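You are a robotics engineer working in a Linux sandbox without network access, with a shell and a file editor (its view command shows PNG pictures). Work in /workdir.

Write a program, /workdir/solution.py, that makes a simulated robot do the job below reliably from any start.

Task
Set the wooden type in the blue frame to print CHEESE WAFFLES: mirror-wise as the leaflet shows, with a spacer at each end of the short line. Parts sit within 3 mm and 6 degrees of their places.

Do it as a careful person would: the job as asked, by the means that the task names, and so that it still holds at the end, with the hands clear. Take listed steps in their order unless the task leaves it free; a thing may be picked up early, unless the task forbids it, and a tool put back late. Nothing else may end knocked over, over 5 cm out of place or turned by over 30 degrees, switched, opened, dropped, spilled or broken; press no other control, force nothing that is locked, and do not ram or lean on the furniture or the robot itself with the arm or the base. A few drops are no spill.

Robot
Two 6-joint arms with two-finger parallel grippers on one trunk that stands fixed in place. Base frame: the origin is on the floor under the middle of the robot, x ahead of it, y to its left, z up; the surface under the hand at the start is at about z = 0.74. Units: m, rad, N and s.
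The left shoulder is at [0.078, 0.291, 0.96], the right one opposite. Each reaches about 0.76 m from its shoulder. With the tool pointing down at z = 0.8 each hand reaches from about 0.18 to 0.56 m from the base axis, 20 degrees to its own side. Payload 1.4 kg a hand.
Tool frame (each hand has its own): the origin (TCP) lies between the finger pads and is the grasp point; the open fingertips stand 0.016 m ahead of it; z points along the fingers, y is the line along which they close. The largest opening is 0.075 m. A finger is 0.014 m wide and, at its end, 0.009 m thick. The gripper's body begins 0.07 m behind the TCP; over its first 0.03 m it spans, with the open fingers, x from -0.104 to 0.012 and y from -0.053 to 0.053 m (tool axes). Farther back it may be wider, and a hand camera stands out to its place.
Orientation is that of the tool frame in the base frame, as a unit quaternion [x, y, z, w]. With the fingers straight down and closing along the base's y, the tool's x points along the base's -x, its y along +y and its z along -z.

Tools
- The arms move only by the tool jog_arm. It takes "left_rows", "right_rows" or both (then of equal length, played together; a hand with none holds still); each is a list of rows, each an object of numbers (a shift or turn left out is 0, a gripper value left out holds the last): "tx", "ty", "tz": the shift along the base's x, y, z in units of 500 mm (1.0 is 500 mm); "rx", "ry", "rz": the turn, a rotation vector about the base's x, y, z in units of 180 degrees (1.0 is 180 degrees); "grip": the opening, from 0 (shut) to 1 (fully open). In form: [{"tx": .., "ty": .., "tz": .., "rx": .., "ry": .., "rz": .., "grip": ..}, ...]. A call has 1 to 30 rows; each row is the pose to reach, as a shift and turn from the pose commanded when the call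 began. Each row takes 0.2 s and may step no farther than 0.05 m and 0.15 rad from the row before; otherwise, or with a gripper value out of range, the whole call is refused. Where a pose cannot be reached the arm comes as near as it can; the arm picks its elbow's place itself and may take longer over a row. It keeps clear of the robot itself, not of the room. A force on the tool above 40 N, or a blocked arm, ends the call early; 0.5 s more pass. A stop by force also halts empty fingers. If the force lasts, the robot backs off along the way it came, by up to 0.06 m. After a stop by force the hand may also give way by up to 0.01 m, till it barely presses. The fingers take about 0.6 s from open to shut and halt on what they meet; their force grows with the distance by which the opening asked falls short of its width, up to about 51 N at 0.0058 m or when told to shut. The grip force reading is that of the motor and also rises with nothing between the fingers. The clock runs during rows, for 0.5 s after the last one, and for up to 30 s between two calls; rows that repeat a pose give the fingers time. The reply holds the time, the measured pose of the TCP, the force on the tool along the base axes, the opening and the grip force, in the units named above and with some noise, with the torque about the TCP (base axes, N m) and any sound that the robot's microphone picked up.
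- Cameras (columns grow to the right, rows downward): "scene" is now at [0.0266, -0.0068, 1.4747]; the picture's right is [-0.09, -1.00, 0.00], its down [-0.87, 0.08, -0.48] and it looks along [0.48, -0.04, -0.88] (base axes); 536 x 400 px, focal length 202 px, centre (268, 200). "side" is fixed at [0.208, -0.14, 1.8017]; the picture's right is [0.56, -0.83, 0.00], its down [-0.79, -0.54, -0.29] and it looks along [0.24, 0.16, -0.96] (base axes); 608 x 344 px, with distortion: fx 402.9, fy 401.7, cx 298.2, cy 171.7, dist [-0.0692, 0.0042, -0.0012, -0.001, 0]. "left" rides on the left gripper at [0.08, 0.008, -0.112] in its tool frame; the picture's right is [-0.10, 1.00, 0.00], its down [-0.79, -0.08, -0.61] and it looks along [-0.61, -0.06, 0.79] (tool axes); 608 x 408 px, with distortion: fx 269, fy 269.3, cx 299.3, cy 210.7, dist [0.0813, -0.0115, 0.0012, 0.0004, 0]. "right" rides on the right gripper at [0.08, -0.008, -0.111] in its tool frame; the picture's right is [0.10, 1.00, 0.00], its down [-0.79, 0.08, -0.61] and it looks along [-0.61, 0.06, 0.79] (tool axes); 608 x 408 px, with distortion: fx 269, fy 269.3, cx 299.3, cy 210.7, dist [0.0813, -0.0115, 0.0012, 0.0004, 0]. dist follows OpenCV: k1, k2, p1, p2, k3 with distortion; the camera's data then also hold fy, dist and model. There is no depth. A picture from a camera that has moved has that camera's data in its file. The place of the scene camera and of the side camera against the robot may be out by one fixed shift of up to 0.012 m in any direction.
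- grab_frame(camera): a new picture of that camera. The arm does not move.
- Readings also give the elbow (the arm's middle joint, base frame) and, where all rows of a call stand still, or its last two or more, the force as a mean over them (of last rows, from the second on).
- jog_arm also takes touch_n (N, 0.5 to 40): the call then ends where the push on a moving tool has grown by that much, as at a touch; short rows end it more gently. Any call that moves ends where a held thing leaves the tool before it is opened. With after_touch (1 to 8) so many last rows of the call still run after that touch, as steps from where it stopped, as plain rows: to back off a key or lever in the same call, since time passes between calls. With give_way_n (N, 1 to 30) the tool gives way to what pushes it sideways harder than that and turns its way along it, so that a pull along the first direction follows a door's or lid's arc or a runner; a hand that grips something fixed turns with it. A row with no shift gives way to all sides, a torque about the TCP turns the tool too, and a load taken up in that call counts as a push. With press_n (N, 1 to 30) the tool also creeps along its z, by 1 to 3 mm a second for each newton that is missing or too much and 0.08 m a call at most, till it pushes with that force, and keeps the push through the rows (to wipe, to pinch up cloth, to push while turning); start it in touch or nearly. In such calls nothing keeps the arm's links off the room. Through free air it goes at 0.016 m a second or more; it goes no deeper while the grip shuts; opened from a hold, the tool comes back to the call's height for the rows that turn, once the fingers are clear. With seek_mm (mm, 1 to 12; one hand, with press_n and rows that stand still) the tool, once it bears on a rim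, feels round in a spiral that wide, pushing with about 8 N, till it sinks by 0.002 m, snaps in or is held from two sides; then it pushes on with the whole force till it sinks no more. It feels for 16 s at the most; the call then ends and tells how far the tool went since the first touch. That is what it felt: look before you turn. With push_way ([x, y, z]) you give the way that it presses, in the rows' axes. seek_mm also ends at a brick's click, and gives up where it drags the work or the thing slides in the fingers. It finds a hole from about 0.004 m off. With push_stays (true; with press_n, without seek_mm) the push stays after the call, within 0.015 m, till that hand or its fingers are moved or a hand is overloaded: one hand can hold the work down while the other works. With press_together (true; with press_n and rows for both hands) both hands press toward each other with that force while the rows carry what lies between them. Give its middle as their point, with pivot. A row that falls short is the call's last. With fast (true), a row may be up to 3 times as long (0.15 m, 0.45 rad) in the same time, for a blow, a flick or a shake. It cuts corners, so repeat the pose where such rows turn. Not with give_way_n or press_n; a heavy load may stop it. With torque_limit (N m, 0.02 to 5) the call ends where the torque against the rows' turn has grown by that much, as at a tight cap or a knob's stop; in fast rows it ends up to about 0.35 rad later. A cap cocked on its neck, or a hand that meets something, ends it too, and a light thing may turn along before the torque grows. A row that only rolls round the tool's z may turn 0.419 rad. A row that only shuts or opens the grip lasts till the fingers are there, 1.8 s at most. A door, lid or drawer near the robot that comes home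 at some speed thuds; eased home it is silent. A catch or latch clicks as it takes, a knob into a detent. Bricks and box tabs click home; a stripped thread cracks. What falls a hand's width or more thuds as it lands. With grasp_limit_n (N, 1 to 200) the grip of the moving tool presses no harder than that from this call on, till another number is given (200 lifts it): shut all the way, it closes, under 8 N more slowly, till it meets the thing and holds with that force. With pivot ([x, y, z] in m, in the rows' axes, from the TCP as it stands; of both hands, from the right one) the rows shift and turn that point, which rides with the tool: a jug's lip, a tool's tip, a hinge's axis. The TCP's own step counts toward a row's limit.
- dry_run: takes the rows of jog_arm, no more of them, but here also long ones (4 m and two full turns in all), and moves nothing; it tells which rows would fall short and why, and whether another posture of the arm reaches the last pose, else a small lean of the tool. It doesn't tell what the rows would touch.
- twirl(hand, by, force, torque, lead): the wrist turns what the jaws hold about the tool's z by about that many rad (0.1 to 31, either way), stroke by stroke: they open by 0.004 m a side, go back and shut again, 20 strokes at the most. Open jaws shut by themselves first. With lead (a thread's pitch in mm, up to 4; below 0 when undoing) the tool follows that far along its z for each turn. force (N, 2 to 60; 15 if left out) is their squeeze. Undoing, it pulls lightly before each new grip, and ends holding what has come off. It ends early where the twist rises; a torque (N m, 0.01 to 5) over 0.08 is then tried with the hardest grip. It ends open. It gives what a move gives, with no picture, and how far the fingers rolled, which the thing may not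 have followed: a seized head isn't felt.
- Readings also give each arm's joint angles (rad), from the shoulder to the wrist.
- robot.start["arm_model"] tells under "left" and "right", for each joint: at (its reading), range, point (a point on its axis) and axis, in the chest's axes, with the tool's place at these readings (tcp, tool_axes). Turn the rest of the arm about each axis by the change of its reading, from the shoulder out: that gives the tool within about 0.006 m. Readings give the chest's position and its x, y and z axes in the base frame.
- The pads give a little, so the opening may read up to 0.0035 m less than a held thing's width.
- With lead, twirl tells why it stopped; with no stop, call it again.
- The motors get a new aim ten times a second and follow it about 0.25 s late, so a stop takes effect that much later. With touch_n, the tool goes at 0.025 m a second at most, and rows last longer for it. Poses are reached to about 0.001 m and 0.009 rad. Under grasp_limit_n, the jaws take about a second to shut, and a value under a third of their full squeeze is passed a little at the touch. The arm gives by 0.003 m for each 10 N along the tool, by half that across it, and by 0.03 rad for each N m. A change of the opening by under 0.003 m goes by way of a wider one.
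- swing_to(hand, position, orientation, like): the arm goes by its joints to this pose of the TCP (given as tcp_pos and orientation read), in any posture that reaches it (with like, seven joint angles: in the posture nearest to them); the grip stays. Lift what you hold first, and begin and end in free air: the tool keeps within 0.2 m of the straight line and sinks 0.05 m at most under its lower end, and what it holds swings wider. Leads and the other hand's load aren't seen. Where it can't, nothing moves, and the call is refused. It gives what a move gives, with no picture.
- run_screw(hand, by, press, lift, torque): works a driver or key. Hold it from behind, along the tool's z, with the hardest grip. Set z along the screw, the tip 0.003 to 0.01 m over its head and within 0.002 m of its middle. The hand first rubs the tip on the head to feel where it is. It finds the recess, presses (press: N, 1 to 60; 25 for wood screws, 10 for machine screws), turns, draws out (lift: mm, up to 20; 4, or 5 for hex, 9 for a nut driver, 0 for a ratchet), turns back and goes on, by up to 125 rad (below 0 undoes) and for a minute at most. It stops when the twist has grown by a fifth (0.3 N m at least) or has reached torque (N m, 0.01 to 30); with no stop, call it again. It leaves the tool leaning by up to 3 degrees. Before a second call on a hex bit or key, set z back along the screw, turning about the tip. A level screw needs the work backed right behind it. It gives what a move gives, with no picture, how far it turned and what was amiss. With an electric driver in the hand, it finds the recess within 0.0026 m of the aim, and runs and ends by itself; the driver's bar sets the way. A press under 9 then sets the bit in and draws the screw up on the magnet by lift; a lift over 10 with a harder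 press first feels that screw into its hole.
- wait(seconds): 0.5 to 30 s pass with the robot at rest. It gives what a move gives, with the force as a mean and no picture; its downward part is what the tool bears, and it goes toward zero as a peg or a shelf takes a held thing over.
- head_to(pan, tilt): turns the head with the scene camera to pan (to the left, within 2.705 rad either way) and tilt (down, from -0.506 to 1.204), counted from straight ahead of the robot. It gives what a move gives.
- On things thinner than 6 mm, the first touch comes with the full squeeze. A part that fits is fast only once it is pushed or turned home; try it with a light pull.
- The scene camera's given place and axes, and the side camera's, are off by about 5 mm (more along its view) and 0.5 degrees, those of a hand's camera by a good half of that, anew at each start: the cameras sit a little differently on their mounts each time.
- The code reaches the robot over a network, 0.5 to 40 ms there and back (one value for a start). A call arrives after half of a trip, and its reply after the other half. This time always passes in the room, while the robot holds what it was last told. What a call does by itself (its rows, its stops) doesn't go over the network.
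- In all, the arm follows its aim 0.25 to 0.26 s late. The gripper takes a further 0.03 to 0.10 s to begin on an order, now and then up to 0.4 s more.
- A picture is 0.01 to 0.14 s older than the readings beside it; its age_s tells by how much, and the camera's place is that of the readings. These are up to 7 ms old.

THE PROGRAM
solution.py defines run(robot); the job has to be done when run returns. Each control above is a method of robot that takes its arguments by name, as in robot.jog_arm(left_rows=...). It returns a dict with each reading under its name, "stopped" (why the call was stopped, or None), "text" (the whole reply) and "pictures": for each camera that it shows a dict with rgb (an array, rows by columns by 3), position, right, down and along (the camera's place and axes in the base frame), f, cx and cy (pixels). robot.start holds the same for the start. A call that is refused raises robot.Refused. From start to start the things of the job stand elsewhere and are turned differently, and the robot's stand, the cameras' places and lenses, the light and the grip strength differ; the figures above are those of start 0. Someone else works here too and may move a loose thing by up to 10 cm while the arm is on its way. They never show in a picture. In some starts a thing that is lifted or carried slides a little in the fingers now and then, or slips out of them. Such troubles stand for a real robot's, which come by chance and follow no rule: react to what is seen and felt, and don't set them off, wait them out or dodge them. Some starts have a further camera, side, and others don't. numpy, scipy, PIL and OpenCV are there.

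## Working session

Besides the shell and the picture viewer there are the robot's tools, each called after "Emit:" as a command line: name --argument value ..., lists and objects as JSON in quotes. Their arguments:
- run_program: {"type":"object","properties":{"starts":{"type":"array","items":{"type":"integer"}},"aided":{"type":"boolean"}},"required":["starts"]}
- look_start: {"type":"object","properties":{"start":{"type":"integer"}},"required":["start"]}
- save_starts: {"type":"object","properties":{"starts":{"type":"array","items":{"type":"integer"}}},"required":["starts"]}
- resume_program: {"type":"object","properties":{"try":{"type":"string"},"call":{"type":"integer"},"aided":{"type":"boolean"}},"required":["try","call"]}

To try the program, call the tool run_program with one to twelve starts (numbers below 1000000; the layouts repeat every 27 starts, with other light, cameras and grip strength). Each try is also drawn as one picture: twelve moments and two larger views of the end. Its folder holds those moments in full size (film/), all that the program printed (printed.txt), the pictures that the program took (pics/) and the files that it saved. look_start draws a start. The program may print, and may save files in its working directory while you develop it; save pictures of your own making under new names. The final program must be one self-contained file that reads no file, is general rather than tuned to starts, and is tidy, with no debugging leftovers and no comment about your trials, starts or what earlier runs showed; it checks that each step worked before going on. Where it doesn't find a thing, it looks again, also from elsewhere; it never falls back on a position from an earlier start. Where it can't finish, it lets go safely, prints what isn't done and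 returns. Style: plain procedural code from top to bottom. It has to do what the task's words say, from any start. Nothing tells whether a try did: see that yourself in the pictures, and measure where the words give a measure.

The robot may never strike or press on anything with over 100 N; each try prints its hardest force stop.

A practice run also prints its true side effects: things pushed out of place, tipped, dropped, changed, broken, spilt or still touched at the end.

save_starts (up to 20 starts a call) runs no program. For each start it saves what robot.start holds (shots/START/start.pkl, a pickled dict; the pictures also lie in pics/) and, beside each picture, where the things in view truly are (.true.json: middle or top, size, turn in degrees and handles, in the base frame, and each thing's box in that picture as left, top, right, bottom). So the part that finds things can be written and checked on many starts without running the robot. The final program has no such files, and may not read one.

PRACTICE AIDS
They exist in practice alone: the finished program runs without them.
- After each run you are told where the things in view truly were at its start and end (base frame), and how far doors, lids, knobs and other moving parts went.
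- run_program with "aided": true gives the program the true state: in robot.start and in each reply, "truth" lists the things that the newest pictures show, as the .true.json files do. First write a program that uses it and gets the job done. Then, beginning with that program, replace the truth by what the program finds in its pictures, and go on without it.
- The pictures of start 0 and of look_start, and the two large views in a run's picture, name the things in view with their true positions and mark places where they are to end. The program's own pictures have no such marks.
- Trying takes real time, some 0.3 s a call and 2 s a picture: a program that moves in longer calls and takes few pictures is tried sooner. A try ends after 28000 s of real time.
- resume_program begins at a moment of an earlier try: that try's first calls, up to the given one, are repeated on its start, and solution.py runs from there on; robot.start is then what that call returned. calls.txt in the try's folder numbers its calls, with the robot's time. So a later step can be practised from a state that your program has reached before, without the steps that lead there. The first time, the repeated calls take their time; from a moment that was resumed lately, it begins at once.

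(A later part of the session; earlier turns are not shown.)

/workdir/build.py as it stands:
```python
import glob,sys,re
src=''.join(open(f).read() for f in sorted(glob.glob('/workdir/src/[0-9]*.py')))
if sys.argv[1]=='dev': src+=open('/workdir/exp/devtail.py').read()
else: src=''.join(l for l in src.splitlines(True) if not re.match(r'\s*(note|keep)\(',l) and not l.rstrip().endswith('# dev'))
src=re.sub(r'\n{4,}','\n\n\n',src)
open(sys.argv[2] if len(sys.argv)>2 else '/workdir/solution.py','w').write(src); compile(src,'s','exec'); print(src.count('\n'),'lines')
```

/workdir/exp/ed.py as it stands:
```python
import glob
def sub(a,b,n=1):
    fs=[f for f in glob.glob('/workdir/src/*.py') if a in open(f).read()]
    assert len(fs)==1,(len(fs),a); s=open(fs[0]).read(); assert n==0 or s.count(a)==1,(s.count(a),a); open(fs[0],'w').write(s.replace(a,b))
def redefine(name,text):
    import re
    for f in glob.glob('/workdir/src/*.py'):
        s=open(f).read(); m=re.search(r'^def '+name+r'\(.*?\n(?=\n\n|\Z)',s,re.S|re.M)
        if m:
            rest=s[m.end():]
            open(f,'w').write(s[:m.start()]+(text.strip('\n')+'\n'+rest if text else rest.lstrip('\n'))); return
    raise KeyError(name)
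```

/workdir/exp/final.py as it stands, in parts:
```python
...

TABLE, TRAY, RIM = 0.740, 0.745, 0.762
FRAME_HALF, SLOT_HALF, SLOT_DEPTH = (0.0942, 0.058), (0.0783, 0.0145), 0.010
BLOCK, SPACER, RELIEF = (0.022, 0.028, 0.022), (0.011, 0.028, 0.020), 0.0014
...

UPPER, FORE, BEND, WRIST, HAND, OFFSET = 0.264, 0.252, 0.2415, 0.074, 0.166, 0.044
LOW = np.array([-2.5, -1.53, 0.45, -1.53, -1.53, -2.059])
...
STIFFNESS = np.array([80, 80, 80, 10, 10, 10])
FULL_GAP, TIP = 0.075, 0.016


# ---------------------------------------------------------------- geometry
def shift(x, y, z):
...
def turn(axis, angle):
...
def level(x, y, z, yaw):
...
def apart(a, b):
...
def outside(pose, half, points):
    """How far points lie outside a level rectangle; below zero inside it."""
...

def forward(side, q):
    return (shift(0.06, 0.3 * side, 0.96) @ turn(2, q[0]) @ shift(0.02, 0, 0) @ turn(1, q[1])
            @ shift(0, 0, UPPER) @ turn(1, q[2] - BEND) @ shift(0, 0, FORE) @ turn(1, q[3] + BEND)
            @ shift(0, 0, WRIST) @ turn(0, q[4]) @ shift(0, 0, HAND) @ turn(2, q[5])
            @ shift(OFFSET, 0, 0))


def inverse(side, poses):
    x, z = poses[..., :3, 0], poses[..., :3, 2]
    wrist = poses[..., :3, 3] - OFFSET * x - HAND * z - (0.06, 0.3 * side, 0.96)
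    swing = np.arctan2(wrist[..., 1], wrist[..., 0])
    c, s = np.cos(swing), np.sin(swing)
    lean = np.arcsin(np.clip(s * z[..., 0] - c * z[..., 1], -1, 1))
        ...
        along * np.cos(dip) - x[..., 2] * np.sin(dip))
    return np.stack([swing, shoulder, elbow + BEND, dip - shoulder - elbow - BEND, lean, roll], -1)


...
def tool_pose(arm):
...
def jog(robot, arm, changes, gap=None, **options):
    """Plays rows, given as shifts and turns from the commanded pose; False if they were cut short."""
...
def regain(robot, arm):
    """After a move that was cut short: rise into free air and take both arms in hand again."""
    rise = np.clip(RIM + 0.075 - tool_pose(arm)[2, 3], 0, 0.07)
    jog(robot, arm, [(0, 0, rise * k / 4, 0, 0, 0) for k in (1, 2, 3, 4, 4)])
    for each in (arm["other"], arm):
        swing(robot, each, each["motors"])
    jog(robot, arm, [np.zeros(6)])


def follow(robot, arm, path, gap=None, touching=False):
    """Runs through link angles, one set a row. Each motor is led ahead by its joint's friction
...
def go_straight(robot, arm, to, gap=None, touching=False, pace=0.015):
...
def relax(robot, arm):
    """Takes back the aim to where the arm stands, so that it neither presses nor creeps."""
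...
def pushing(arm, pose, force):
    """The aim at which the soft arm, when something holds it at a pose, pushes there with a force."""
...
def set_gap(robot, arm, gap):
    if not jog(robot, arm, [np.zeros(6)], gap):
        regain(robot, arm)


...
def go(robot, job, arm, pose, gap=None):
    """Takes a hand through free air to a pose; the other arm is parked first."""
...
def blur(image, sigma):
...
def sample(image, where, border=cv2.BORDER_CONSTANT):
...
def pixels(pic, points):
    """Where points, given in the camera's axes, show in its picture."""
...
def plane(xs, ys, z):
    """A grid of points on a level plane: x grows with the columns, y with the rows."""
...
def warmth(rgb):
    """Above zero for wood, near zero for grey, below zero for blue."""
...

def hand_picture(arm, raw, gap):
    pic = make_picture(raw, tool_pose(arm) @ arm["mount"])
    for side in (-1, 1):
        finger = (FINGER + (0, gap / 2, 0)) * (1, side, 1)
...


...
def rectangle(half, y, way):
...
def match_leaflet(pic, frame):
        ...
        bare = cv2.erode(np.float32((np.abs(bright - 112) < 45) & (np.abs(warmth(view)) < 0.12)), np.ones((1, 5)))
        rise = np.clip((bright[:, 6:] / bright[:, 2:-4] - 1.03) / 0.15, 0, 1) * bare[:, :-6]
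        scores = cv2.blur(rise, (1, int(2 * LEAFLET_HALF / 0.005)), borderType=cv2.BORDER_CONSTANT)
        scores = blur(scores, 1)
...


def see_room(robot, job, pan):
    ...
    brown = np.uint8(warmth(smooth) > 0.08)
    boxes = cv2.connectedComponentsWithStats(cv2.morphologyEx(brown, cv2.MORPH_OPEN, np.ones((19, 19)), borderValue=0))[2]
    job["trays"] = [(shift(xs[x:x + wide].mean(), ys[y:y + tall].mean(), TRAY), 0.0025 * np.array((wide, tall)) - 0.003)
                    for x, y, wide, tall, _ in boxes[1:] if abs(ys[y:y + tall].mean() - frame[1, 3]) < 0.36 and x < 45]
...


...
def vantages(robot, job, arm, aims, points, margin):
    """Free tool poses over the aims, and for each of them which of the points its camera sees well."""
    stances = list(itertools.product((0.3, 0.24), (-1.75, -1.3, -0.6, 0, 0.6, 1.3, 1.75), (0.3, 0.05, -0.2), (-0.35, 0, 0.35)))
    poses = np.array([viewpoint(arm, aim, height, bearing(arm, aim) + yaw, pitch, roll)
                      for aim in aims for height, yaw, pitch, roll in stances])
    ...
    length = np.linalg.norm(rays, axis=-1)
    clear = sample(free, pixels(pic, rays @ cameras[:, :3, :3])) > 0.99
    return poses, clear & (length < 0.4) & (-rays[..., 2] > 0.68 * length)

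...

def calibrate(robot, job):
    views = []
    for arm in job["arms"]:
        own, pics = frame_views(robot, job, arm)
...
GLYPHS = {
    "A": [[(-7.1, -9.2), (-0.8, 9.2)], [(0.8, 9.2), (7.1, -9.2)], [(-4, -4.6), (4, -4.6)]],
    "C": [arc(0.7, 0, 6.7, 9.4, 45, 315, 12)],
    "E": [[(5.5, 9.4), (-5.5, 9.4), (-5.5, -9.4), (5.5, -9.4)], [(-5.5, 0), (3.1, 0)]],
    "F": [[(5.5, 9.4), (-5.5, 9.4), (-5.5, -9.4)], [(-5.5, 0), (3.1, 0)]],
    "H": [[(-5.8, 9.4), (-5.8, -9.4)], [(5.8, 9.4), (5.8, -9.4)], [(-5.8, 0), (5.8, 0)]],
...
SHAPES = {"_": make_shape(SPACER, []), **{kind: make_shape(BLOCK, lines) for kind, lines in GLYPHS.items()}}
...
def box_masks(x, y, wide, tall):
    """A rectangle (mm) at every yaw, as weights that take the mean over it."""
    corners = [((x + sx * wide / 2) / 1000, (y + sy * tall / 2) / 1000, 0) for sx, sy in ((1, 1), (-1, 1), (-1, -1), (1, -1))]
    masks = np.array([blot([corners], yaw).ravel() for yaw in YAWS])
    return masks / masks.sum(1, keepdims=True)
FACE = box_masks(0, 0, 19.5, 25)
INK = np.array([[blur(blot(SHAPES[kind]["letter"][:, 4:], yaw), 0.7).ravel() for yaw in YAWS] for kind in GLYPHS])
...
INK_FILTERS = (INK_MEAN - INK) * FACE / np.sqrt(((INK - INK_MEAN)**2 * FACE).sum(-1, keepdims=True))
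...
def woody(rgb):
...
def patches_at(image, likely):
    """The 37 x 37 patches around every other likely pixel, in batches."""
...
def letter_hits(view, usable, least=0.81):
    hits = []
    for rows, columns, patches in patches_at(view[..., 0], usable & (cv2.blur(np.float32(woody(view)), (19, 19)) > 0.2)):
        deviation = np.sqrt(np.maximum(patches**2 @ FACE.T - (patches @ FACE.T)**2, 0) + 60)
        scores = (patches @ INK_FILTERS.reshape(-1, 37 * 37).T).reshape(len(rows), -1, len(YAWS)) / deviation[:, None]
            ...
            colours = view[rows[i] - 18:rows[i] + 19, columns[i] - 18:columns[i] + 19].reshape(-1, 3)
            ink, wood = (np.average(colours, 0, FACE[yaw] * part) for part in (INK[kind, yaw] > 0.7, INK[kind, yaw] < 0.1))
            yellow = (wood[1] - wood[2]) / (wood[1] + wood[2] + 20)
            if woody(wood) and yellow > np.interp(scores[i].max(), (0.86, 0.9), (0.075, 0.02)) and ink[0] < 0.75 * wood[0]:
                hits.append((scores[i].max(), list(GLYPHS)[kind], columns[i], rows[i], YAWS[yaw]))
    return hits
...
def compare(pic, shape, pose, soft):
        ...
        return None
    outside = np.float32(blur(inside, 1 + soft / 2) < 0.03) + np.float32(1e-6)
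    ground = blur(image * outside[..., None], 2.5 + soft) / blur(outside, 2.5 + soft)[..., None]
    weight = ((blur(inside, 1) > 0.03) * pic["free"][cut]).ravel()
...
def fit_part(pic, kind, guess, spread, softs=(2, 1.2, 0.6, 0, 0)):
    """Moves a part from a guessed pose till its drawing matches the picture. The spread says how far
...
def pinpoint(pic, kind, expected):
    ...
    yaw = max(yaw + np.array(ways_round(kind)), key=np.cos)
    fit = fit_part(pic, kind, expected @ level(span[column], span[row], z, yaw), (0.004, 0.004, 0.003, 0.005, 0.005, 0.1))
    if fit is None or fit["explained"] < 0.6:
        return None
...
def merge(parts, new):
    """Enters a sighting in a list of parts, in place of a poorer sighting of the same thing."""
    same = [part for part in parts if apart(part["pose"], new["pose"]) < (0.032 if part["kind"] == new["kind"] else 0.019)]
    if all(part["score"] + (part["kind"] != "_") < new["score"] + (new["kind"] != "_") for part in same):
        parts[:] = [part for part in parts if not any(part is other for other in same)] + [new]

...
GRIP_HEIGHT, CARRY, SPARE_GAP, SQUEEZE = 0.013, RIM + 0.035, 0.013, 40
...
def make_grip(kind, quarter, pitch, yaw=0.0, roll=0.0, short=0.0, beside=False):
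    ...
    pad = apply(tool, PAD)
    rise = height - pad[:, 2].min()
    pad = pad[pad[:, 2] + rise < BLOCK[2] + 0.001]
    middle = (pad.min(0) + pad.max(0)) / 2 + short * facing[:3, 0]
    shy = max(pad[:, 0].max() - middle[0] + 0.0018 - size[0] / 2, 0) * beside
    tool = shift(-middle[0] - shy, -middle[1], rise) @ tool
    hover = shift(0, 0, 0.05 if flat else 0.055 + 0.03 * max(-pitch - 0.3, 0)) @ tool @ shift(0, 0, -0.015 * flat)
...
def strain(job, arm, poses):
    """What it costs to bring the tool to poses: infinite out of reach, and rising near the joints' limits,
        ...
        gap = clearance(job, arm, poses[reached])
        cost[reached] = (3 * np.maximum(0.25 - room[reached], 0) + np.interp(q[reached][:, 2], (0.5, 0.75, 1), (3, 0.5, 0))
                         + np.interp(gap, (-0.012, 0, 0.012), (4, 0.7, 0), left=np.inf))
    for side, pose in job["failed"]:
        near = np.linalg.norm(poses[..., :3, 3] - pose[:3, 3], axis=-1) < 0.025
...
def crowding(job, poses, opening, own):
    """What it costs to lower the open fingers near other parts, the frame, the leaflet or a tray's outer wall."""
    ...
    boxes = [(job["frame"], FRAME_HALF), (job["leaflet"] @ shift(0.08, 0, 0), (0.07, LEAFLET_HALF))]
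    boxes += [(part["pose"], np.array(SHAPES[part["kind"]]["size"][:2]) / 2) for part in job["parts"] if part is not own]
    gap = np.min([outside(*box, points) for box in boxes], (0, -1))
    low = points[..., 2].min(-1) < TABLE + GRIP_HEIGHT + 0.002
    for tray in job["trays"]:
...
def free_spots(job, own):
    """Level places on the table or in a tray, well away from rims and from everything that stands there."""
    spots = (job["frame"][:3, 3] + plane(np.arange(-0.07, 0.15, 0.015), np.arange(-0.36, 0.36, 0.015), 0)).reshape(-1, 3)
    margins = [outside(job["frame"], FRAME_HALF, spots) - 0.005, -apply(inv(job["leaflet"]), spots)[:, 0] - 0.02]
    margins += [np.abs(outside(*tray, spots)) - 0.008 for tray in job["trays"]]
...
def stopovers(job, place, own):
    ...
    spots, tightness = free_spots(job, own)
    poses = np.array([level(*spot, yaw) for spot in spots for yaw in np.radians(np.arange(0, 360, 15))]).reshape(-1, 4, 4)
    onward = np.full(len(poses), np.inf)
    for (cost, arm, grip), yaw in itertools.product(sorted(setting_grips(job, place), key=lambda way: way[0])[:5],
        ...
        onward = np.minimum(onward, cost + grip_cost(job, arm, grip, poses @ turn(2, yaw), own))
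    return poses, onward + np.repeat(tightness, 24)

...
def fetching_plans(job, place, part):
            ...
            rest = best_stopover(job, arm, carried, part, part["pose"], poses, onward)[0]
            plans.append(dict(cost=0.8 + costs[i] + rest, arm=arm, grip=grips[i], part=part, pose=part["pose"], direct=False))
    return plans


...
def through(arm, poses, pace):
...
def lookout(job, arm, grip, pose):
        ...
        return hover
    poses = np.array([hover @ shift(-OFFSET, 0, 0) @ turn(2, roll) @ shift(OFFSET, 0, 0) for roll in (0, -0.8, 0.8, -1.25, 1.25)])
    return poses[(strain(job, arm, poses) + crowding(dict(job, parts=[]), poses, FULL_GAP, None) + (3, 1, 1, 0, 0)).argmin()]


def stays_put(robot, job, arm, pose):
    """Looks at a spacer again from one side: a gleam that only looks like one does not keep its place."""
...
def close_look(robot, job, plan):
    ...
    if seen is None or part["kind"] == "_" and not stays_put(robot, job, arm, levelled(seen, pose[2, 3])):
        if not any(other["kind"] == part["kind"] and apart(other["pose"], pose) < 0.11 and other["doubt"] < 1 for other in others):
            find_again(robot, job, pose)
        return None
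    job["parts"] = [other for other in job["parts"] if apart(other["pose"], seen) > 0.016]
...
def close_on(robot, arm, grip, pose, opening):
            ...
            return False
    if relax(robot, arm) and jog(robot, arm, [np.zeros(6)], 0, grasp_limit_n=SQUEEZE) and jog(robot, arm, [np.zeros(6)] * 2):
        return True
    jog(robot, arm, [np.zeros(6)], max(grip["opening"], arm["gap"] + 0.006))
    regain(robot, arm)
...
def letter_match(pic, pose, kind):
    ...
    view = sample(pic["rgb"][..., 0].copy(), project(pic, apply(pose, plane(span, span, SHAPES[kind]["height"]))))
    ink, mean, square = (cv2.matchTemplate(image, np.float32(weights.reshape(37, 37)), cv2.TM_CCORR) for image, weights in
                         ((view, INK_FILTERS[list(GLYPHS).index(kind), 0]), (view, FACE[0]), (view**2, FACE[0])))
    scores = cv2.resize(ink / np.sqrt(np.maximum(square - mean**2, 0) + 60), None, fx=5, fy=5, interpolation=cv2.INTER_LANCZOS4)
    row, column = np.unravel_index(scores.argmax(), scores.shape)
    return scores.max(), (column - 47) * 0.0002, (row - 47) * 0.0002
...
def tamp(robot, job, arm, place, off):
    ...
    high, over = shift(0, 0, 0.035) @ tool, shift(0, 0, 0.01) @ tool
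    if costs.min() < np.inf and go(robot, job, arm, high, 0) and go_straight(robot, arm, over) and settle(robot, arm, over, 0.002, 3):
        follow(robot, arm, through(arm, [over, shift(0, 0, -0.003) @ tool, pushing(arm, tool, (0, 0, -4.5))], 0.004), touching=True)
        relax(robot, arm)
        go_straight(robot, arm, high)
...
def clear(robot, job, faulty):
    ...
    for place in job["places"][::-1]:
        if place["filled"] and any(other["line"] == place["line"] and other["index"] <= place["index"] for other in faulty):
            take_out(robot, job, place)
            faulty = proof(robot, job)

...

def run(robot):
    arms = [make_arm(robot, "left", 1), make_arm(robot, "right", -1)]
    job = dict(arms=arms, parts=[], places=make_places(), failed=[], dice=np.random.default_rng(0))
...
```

```bash
cd /workdir; PYTHONPATH=exp python3 - <<'E'
from ed import *
# shadows
sub('''    swing = np.arctan2(wrist[..., 1], wrist[..., 0])
    c, s = np.cos(swing), np.sin(swing)''','''    slew = np.arctan2(wrist[..., 1], wrist[..., 0])
    c, s = np.cos(slew), np.sin(slew)''')
sub('np.stack([swing, shoulder,','np.stack([slew, shoulder,')
sub('''    rise = np.clip(RIM + 0.075 - tool_pose(arm)[2, 3], 0, 0.07)
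    jog(robot, arm, [(0, 0, rise * k''','''    lift = np.clip(RIM + 0.075 - tool_pose(arm)[2, 3], 0, 0.07)
    jog(robot, arm, [(0, 0, lift * k''')
sub('''        rise = np.clip((bright[:, 6:]''','''        onset = np.clip((bright[:, 6:]''')
sub('cv2.blur(rise, (1,','cv2.blur(onset, (1,')
sub('''    clear = sample(free, pixels(pic, rays @ cameras[:, :3, :3])) > 0.99
    return poses, clear &''','''    in_view = sample(free, pixels(pic, rays @ cameras[:, :3, :3])) > 0.99
    return poses, in_view &''')
sub('''    outside = np.float32(blur(inside, 1 + soft / 2) < 0.03) + np.float32(1e-6)
    ground = blur(image * outside[..., None], 2.5 + soft) / blur(outside, 2.5 + soft)[..., None]''','''    around = np.float32(blur(inside, 1 + soft / 2) < 0.03) + np.float32(1e-6)
    ground = blur(image * around[..., None], 2.5 + soft) / blur(around, 2.5 + soft)[..., None]''')
sub('''    rise = height - pad[:, 2].min()
    pad = pad[pad[:, 2] + rise <''','''    lift = height - pad[:, 2].min()
    pad = pad[pad[:, 2] + lift <''')
sub('-middle[1], rise) @ tool','-middle[1], lift) @ tool')
# long lines
sub('''    boxes = cv2.connectedComponentsWithStats(cv2.morphologyEx(brown, cv2.MORPH_OPEN, np.ones((19, 19)), borderValue=0))[2]
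''','''    broad = cv2.morphologyEx(brown, cv2.MORPH_OPEN, np.ones((19, 19)), borderValue=0)
    boxes = cv2.connectedComponentsWithStats(broad)[2]
''')
sub('''    stances = list(itertools.product((0.3, 0.24), (-1.75, -1.3, -0.6, 0, 0.6, 1.3, 1.75), (0.3, 0.05, -0.2), (-0.35, 0, 0.35)))
''','''    yaws = (-1.75, -1.3, -0.6, 0, 0.6, 1.3, 1.75)
    stances = list(itertools.product((0.3, 0.24), yaws, (0.3, 0.05, -0.2), (-0.35, 0, 0.35)))
''')
sub('''    corners = [((x + sx * wide / 2) / 1000, (y + sy * tall / 2) / 1000, 0) for sx, sy in ((1, 1), (-1, 1), (-1, -1), (1, -1))]
''','''    corners = (rectangle((wide / 2, tall / 2), y, 1)[:4] + (x, 0, 0)) / 1000
''')
sub('''    hits = []
    for rows, columns, patches in patches_at(view[..., 0], usable & (cv2.blur(np.float32(woody(view)), (19, 19)) > 0.2)):
''','''    """Dark letters on wood, in a view from above with a pixel to the millimetre."""
    hits, likely = [], usable & (cv2.blur(np.float32(woody(view)), (19, 19)) > 0.2)
    for rows, columns, patches in patches_at(view[..., 0], likely):
''')
sub('''            ink, wood = (np.average(colours, 0, FACE[yaw] * part) for part in (INK[kind, yaw] > 0.7, INK[kind, yaw] < 0.1))
            yellow = (wood[1] - wood[2]) / (wood[1] + wood[2] + 20)
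            if woody(wood) and yellow > np.interp(scores[i].max(), (0.86, 0.9), (0.075, 0.02)) and ink[0] < 0.75 * wood[0]:
''','''            ink = np.average(colours, 0, FACE[yaw] * (INK[kind, yaw] > 0.7))
            wood = np.average(colours, 0, FACE[yaw] * (INK[kind, yaw] < 0.1))
            # A tray's corner looks much like an L, but its wood is less yellow.
            yellow = warmth(wood[[1, 1, 2]]) > np.interp(scores[i].max(), (0.86, 0.9), (0.075, 0.02))
            if woody(wood) and yellow and ink[0] < 0.75 * wood[0]:
''')
sub('''    fit = fit_part(pic, kind, expected @ level(span[column], span[row], z, yaw), (0.004, 0.004, 0.003, 0.005, 0.005, 0.1))
''','''    guess = expected @ level(span[column], span[row], z, yaw)
    fit = fit_part(pic, kind, guess, (0.004, 0.004, 0.003, 0.005, 0.005, 0.1))
''')
sub('''    same = [part for part in parts if apart(part["pose"], new["pose"]) < (0.032 if part["kind"] == new["kind"] else 0.019)]
''','''    same = [part for part in parts
            if apart(part["pose"], new["pose"]) < (0.032 if part["kind"] == new["kind"] else 0.019)]
''')
sub('''        cost[reached] = (3 * np.maximum(0.25 - room[reached], 0) + np.interp(q[reached][:, 2], (0.5, 0.75, 1), (3, 0.5, 0))
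''','''        cost[reached] = (3 * np.maximum(0.25 - room[reached], 0)
                         + np.interp(q[reached][:, 2], (0.5, 0.75, 1), (3, 0.5, 0))
''')
sub('''    boxes += [(part["pose"], np.array(SHAPES[part["kind"]]["size"][:2]) / 2) for part in job["parts"] if part is not own]
''','''    boxes += [(part["pose"], np.array(SHAPES[part["kind"]]["size"][:2]) / 2)
              for part in job["parts"] if part is not own]
''')
sub('''    spots = (job["frame"][:3, 3] + plane(np.arange(-0.07, 0.15, 0.015), np.arange(-0.36, 0.36, 0.015), 0)).reshape(-1, 3)
''','''    spots = job["frame"][:3, 3] + plane(np.arange(-0.07, 0.15, 0.015), np.arange(-0.36, 0.36, 0.015), 0).reshape(-1, 3)
''')
sub('''    poses = np.array([level(*spot, yaw) for spot in spots for yaw in np.radians(np.arange(0, 360, 15))]).reshape(-1, 4, 4)
''','''    yaws = np.radians(np.arange(0, 360, 15))
    poses = np.array([level(*spot, yaw) for spot in spots for yaw in yaws]).reshape(-1, 4, 4)
''')
sub('np.repeat(tightness, 24)','np.repeat(tightness, len(yaws))')
sub('''            plans.append(dict(cost=0.8 + costs[i] + rest, arm=arm, grip=grips[i], part=part, pose=part["pose"], direct=False))
''','''            plans.append(dict(cost=0.8 + costs[i] + rest,
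                              arm=arm, grip=grips[i], part=part, pose=part["pose"], direct=False))
''')
sub('''    poses = np.array([hover @ shift(-OFFSET, 0, 0) @ turn(2, roll) @ shift(OFFSET, 0, 0) for roll in (0, -0.8, 0.8, -1.25, 1.25)])
    return poses[(strain(job, arm, poses) + crowding(dict(job, parts=[]), poses, FULL_GAP, None) + (3, 1, 1, 0, 0)).argmin()]
''','''    poses = np.array([hover @ shift(-OFFSET, 0, 0) @ turn(2, roll) @ shift(OFFSET, 0, 0)
                      for roll in (0, -0.8, 0.8, -1.25, 1.25)])
    costs = strain(job, arm, poses) + crowding(dict(job, parts=[]), poses, FULL_GAP, None) + (3, 1, 1, 0, 0)
    return poses[costs.argmin()]
''')
sub('''        if not any(other["kind"] == part["kind"] and apart(other["pose"], pose) < 0.11 and other["doubt"] < 1 for other in others):
''','''        if not any(other["kind"] == part["kind"] and apart(other["pose"], pose) < 0.11 and other["doubt"] < 1
                   for other in others):
''')
sub('''    if relax(robot, arm) and jog(robot, arm, [np.zeros(6)], 0, grasp_limit_n=SQUEEZE) and jog(robot, arm, [np.zeros(6)] * 2):
''','''    if relax(robot, arm) and jog(robot, arm, STILL, 0, grasp_limit_n=SQUEEZE) and jog(robot, arm, STILL * 2):
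''')
sub('''    jog(robot, arm, [np.zeros(6)], max(grip''','''    jog(robot, arm, STILL, max(grip''')
sub('''    jog(robot, arm, [np.zeros(6)])
''','''    jog(robot, arm, STILL)
''')
sub('''    if not jog(robot, arm, [np.zeros(6)], gap):''','''    if not jog(robot, arm, STILL, gap):''')
sub('''FULL_GAP, TIP = 0.075, 0.016
''','''FULL_GAP, TIP = 0.075, 0.016
STILL = [(0, 0, 0, 0, 0, 0)]
''')
sub('''    ink, mean, square = (cv2.matchTemplate(image, np.float32(weights.reshape(37, 37)), cv2.TM_CCORR) for image, weights in
                         ((view, INK_FILTERS[list(GLYPHS).index(kind), 0]), (view, FACE[0]), (view**2, FACE[0])))
    scores = cv2.resize(ink / np.sqrt(np.maximum(square - mean**2, 0) + 60), None, fx=5, fy=5, interpolation=cv2.INTER_LANCZOS4)
''','''    pairs = (view, INK_FILTERS[list(GLYPHS).index(kind), 0]), (view, FACE[0]), (view**2, FACE[0])
    ink, mean, square = (cv2.matchTemplate(image, np.float32(weights.reshape(37, 37)), cv2.TM_CCORR)
                         for image, weights in pairs)
    scores = ink / np.sqrt(np.maximum(square - mean**2, 0) + 60)
    scores = cv2.resize(scores, None, fx=5, fy=5, interpolation=cv2.INTER_LANCZOS4)
''')
sub('''    if costs.min() < np.inf and go(robot, job, arm, high, 0) and go_straight(robot, arm, over) and settle(robot, arm, over, 0.002, 3):
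        follow(robot, arm, through(arm, [over, shift(0, 0, -0.003) @ tool, pushing(arm, tool, (0, 0, -4.5))], 0.004), touching=True)
''','''    if (costs.min() < np.inf and go(robot, job, arm, high, 0) and go_straight(robot, arm, over)
            and settle(robot, arm, over, 0.002, 3)):
        aims = [over, shift(0, 0, -0.003) @ tool, pushing(arm, tool, (0, 0, -4.5))]
        follow(robot, arm, through(arm, aims, 0.004), touching=True)
''')
sub('''        if place["filled"] and any(other["line"] == place["line"] and other["index"] <= place["index"] for other in faulty):
''','''        if place["filled"] and any(other["line"] == place["line"] and other["index"] <= place["index"]
                                   for other in faulty):
''')
# docstrings and comments
sub('''def forward(side, q):
''','''def forward(side, q):
    """The tool's pose at these link angles; side is 1 for the left arm and -1 for the right."""
''')
sub('''def inverse(side, poses):
''','''def inverse(side, poses):
    """The link angles, elbow up, that bring the tool to poses."""
''')
sub('''def hand_picture(arm, raw, gap):
''','''def hand_picture(arm, raw, gap):
    """A picture from a hand's camera, with the gripper masked out."""
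''')
sub('''def calibrate(robot, job):
''','''def calibrate(robot, job):
    """Measures both arms against the frame, and moves the map of the room to agree with them."""
''')
sub('''TABLE, TRAY, RIM = 0.740, 0.745, 0.762
''','''# Heights of the table, a tray's floor and the frame's top, and the sizes of things (m).
TABLE, TRAY, RIM = 0.740, 0.745, 0.762
''')
sub('''UPPER, FORE, BEND, WRIST, HAND, OFFSET =''','''# An arm's build, and for each joint its range, give and friction (rad) and its stiffness (N m / rad).
UPPER, FORE, BEND, WRIST, HAND, OFFSET =''')
sub('''def run(robot):
    arms''','''# ---------------------------------------------------------------- the job

def run(robot):
    arms''')
E
python3 build.py final /workdir/exp/final.py; python3 exp/lint.py exp/final.py; grep -n "np.zeros(6)\]" src/*.py; cd exp; python3 - <<'E'
import glob,numpy as np
def load(d):
    g={'note':lambda *a:0,'keep':lambda *a,**k:0}; exec(''.join(open(f).read() for f in sorted(glob.glob(f'/workdir/{d}/[0-9]*.py'))),g); return g
a,b=load('src'),load('src_018')
for k in ('FACE','SPACER_STEPS','SPACER_TOP','INK_FILTERS'): print(k,np.abs(a[k]-b[k]).max())
E
python3 v4.py 018_start46 .341 .232 55 70; grep -n -B3 -A2 -- "# -----" final.py | head -80
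```

```text
1632 lines
unused top []
unused keys []
long []
no doc ['turn', 'blend', 'look', 'run']
FACE 0.0
SPACER_STEPS 0.0
SPACER_TOP 0.0
INK_FILTERS 0.0
60 left [('F', 0.89)] [('F', 0.89)] dist 0.21 0.3 free [[1.]] light [177. 160. 129.] dark [59. 50. 37.] True
62 left [('F', 0.91)] [('F', 0.91)] dist 0.06 0.3 free [[1.]] light [177. 163. 135.] dark [84. 75. 68.] True
66 left [] [('F', 0.5)] dist 0.14 0.3 free [[1.]] light [169. 153. 122.] dark [3. 2. 2.] True
68 left [('F', 0.92)] [('F', 0.92)] dist 0.17 0.3 free [[1.]] light [159. 150. 124.] dark [62. 53. 42.] True
34-STILL = [(0, 0, 0, 0, 0, 0)]
35-
36-
37:# ---------------------------------------------------------------- geometry
38-
39-def shift(x, y, z):
--
106-    return turn(2, yaw) @ np.diag([-1.0, 1, -1, 1]) @ turn(1, pitch) @ turn(0, roll)
107-
108-
109:# ---------------------------------------------------------------- the arms
110-
111-def forward(side, q):
--
276-        regain(robot, arm)
277-
278-
279:# ---------------------------------------------------------------- keeping clear
280-
281-# Balls (x, y, z, radius) in the tool frame that enclose the camera, the gripper's body and the wrist.
--
355-            arm["parked"] = follow(robot, arm, route(job, arm, PARKED + bias(arm, PARKED)))
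356-    arm["parked"] = True
357-
358:# ---------------------------------------------------------------- pictures
359-
360-# A finger's outline in the tool frame (mm), with y counted from its pad.
--
479-    return dict(pose=pose @ twist(x), share=(np.abs(miss) < 1).sum() / in_view.sum(), count=use.sum())
480-
481-
482:# ---------------------------------------------------------------- the frame, the room and the calibration
483-
484-def rectangle(half, y, way):
--
671-    return True
672-
673-
674:# ---------------------------------------------------------------- the type
675-
676-def arc(x, y, wide, tall, first, last, pieces):
--
962-    cv2.fillConvexPoly(cover, cv2.convexHull(corners.astype(np.int32)), 1)
963-    return dict(pic, free=pic["free"] * (1 - cv2.dilate(cover, np.ones((5, 5), np.uint8))))
964-
965:# ---------------------------------------------------------------- finding the parts
966-
967-def on_table(job, points):
--
1028-    return seen
1029-
1030-
1031:# ---------------------------------------------------------------- planning
1032-
1033-GRIP_HEIGHT, CARRY, SPARE_GAP, SQUEEZE = 0.013, RIM + 0.035, 0.013, 40
--
1231-    return min([plan for plan in plans if np.isfinite(plan["cost"])], key=total, default=None)
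1232-
1233-
1234:# ---------------------------------------------------------------- picking up and putting down
1235-
1236-def through(arm, poses, pace):
--
1384-    return True
1385-
1386-
1387:# ---------------------------------------------------------------- setting
1388-
1389-def locate_frame(job, pic, guess, spread=0.004):
--
1608-    return faulty + unset
1609-
1610-
1611:# ---------------------------------------------------------------- the job
1612-
1613-def run(robot):
```

```bash
cd /workdir; python3 - <<'E'
s=open('build.py').read()
s=s.replace("src=re.sub(r'\\n{4,}','\\n\\n\\n',src)","src=re.sub(r'\\n{4,}','\\n\\n\\n',src); src=re.sub(r'\\n+(# -{10})',r'\\n\\n\\n\\1',src)")
open('build.py','w').write(s)
E
python3 build.py dev
```

```text
1699 lines
```

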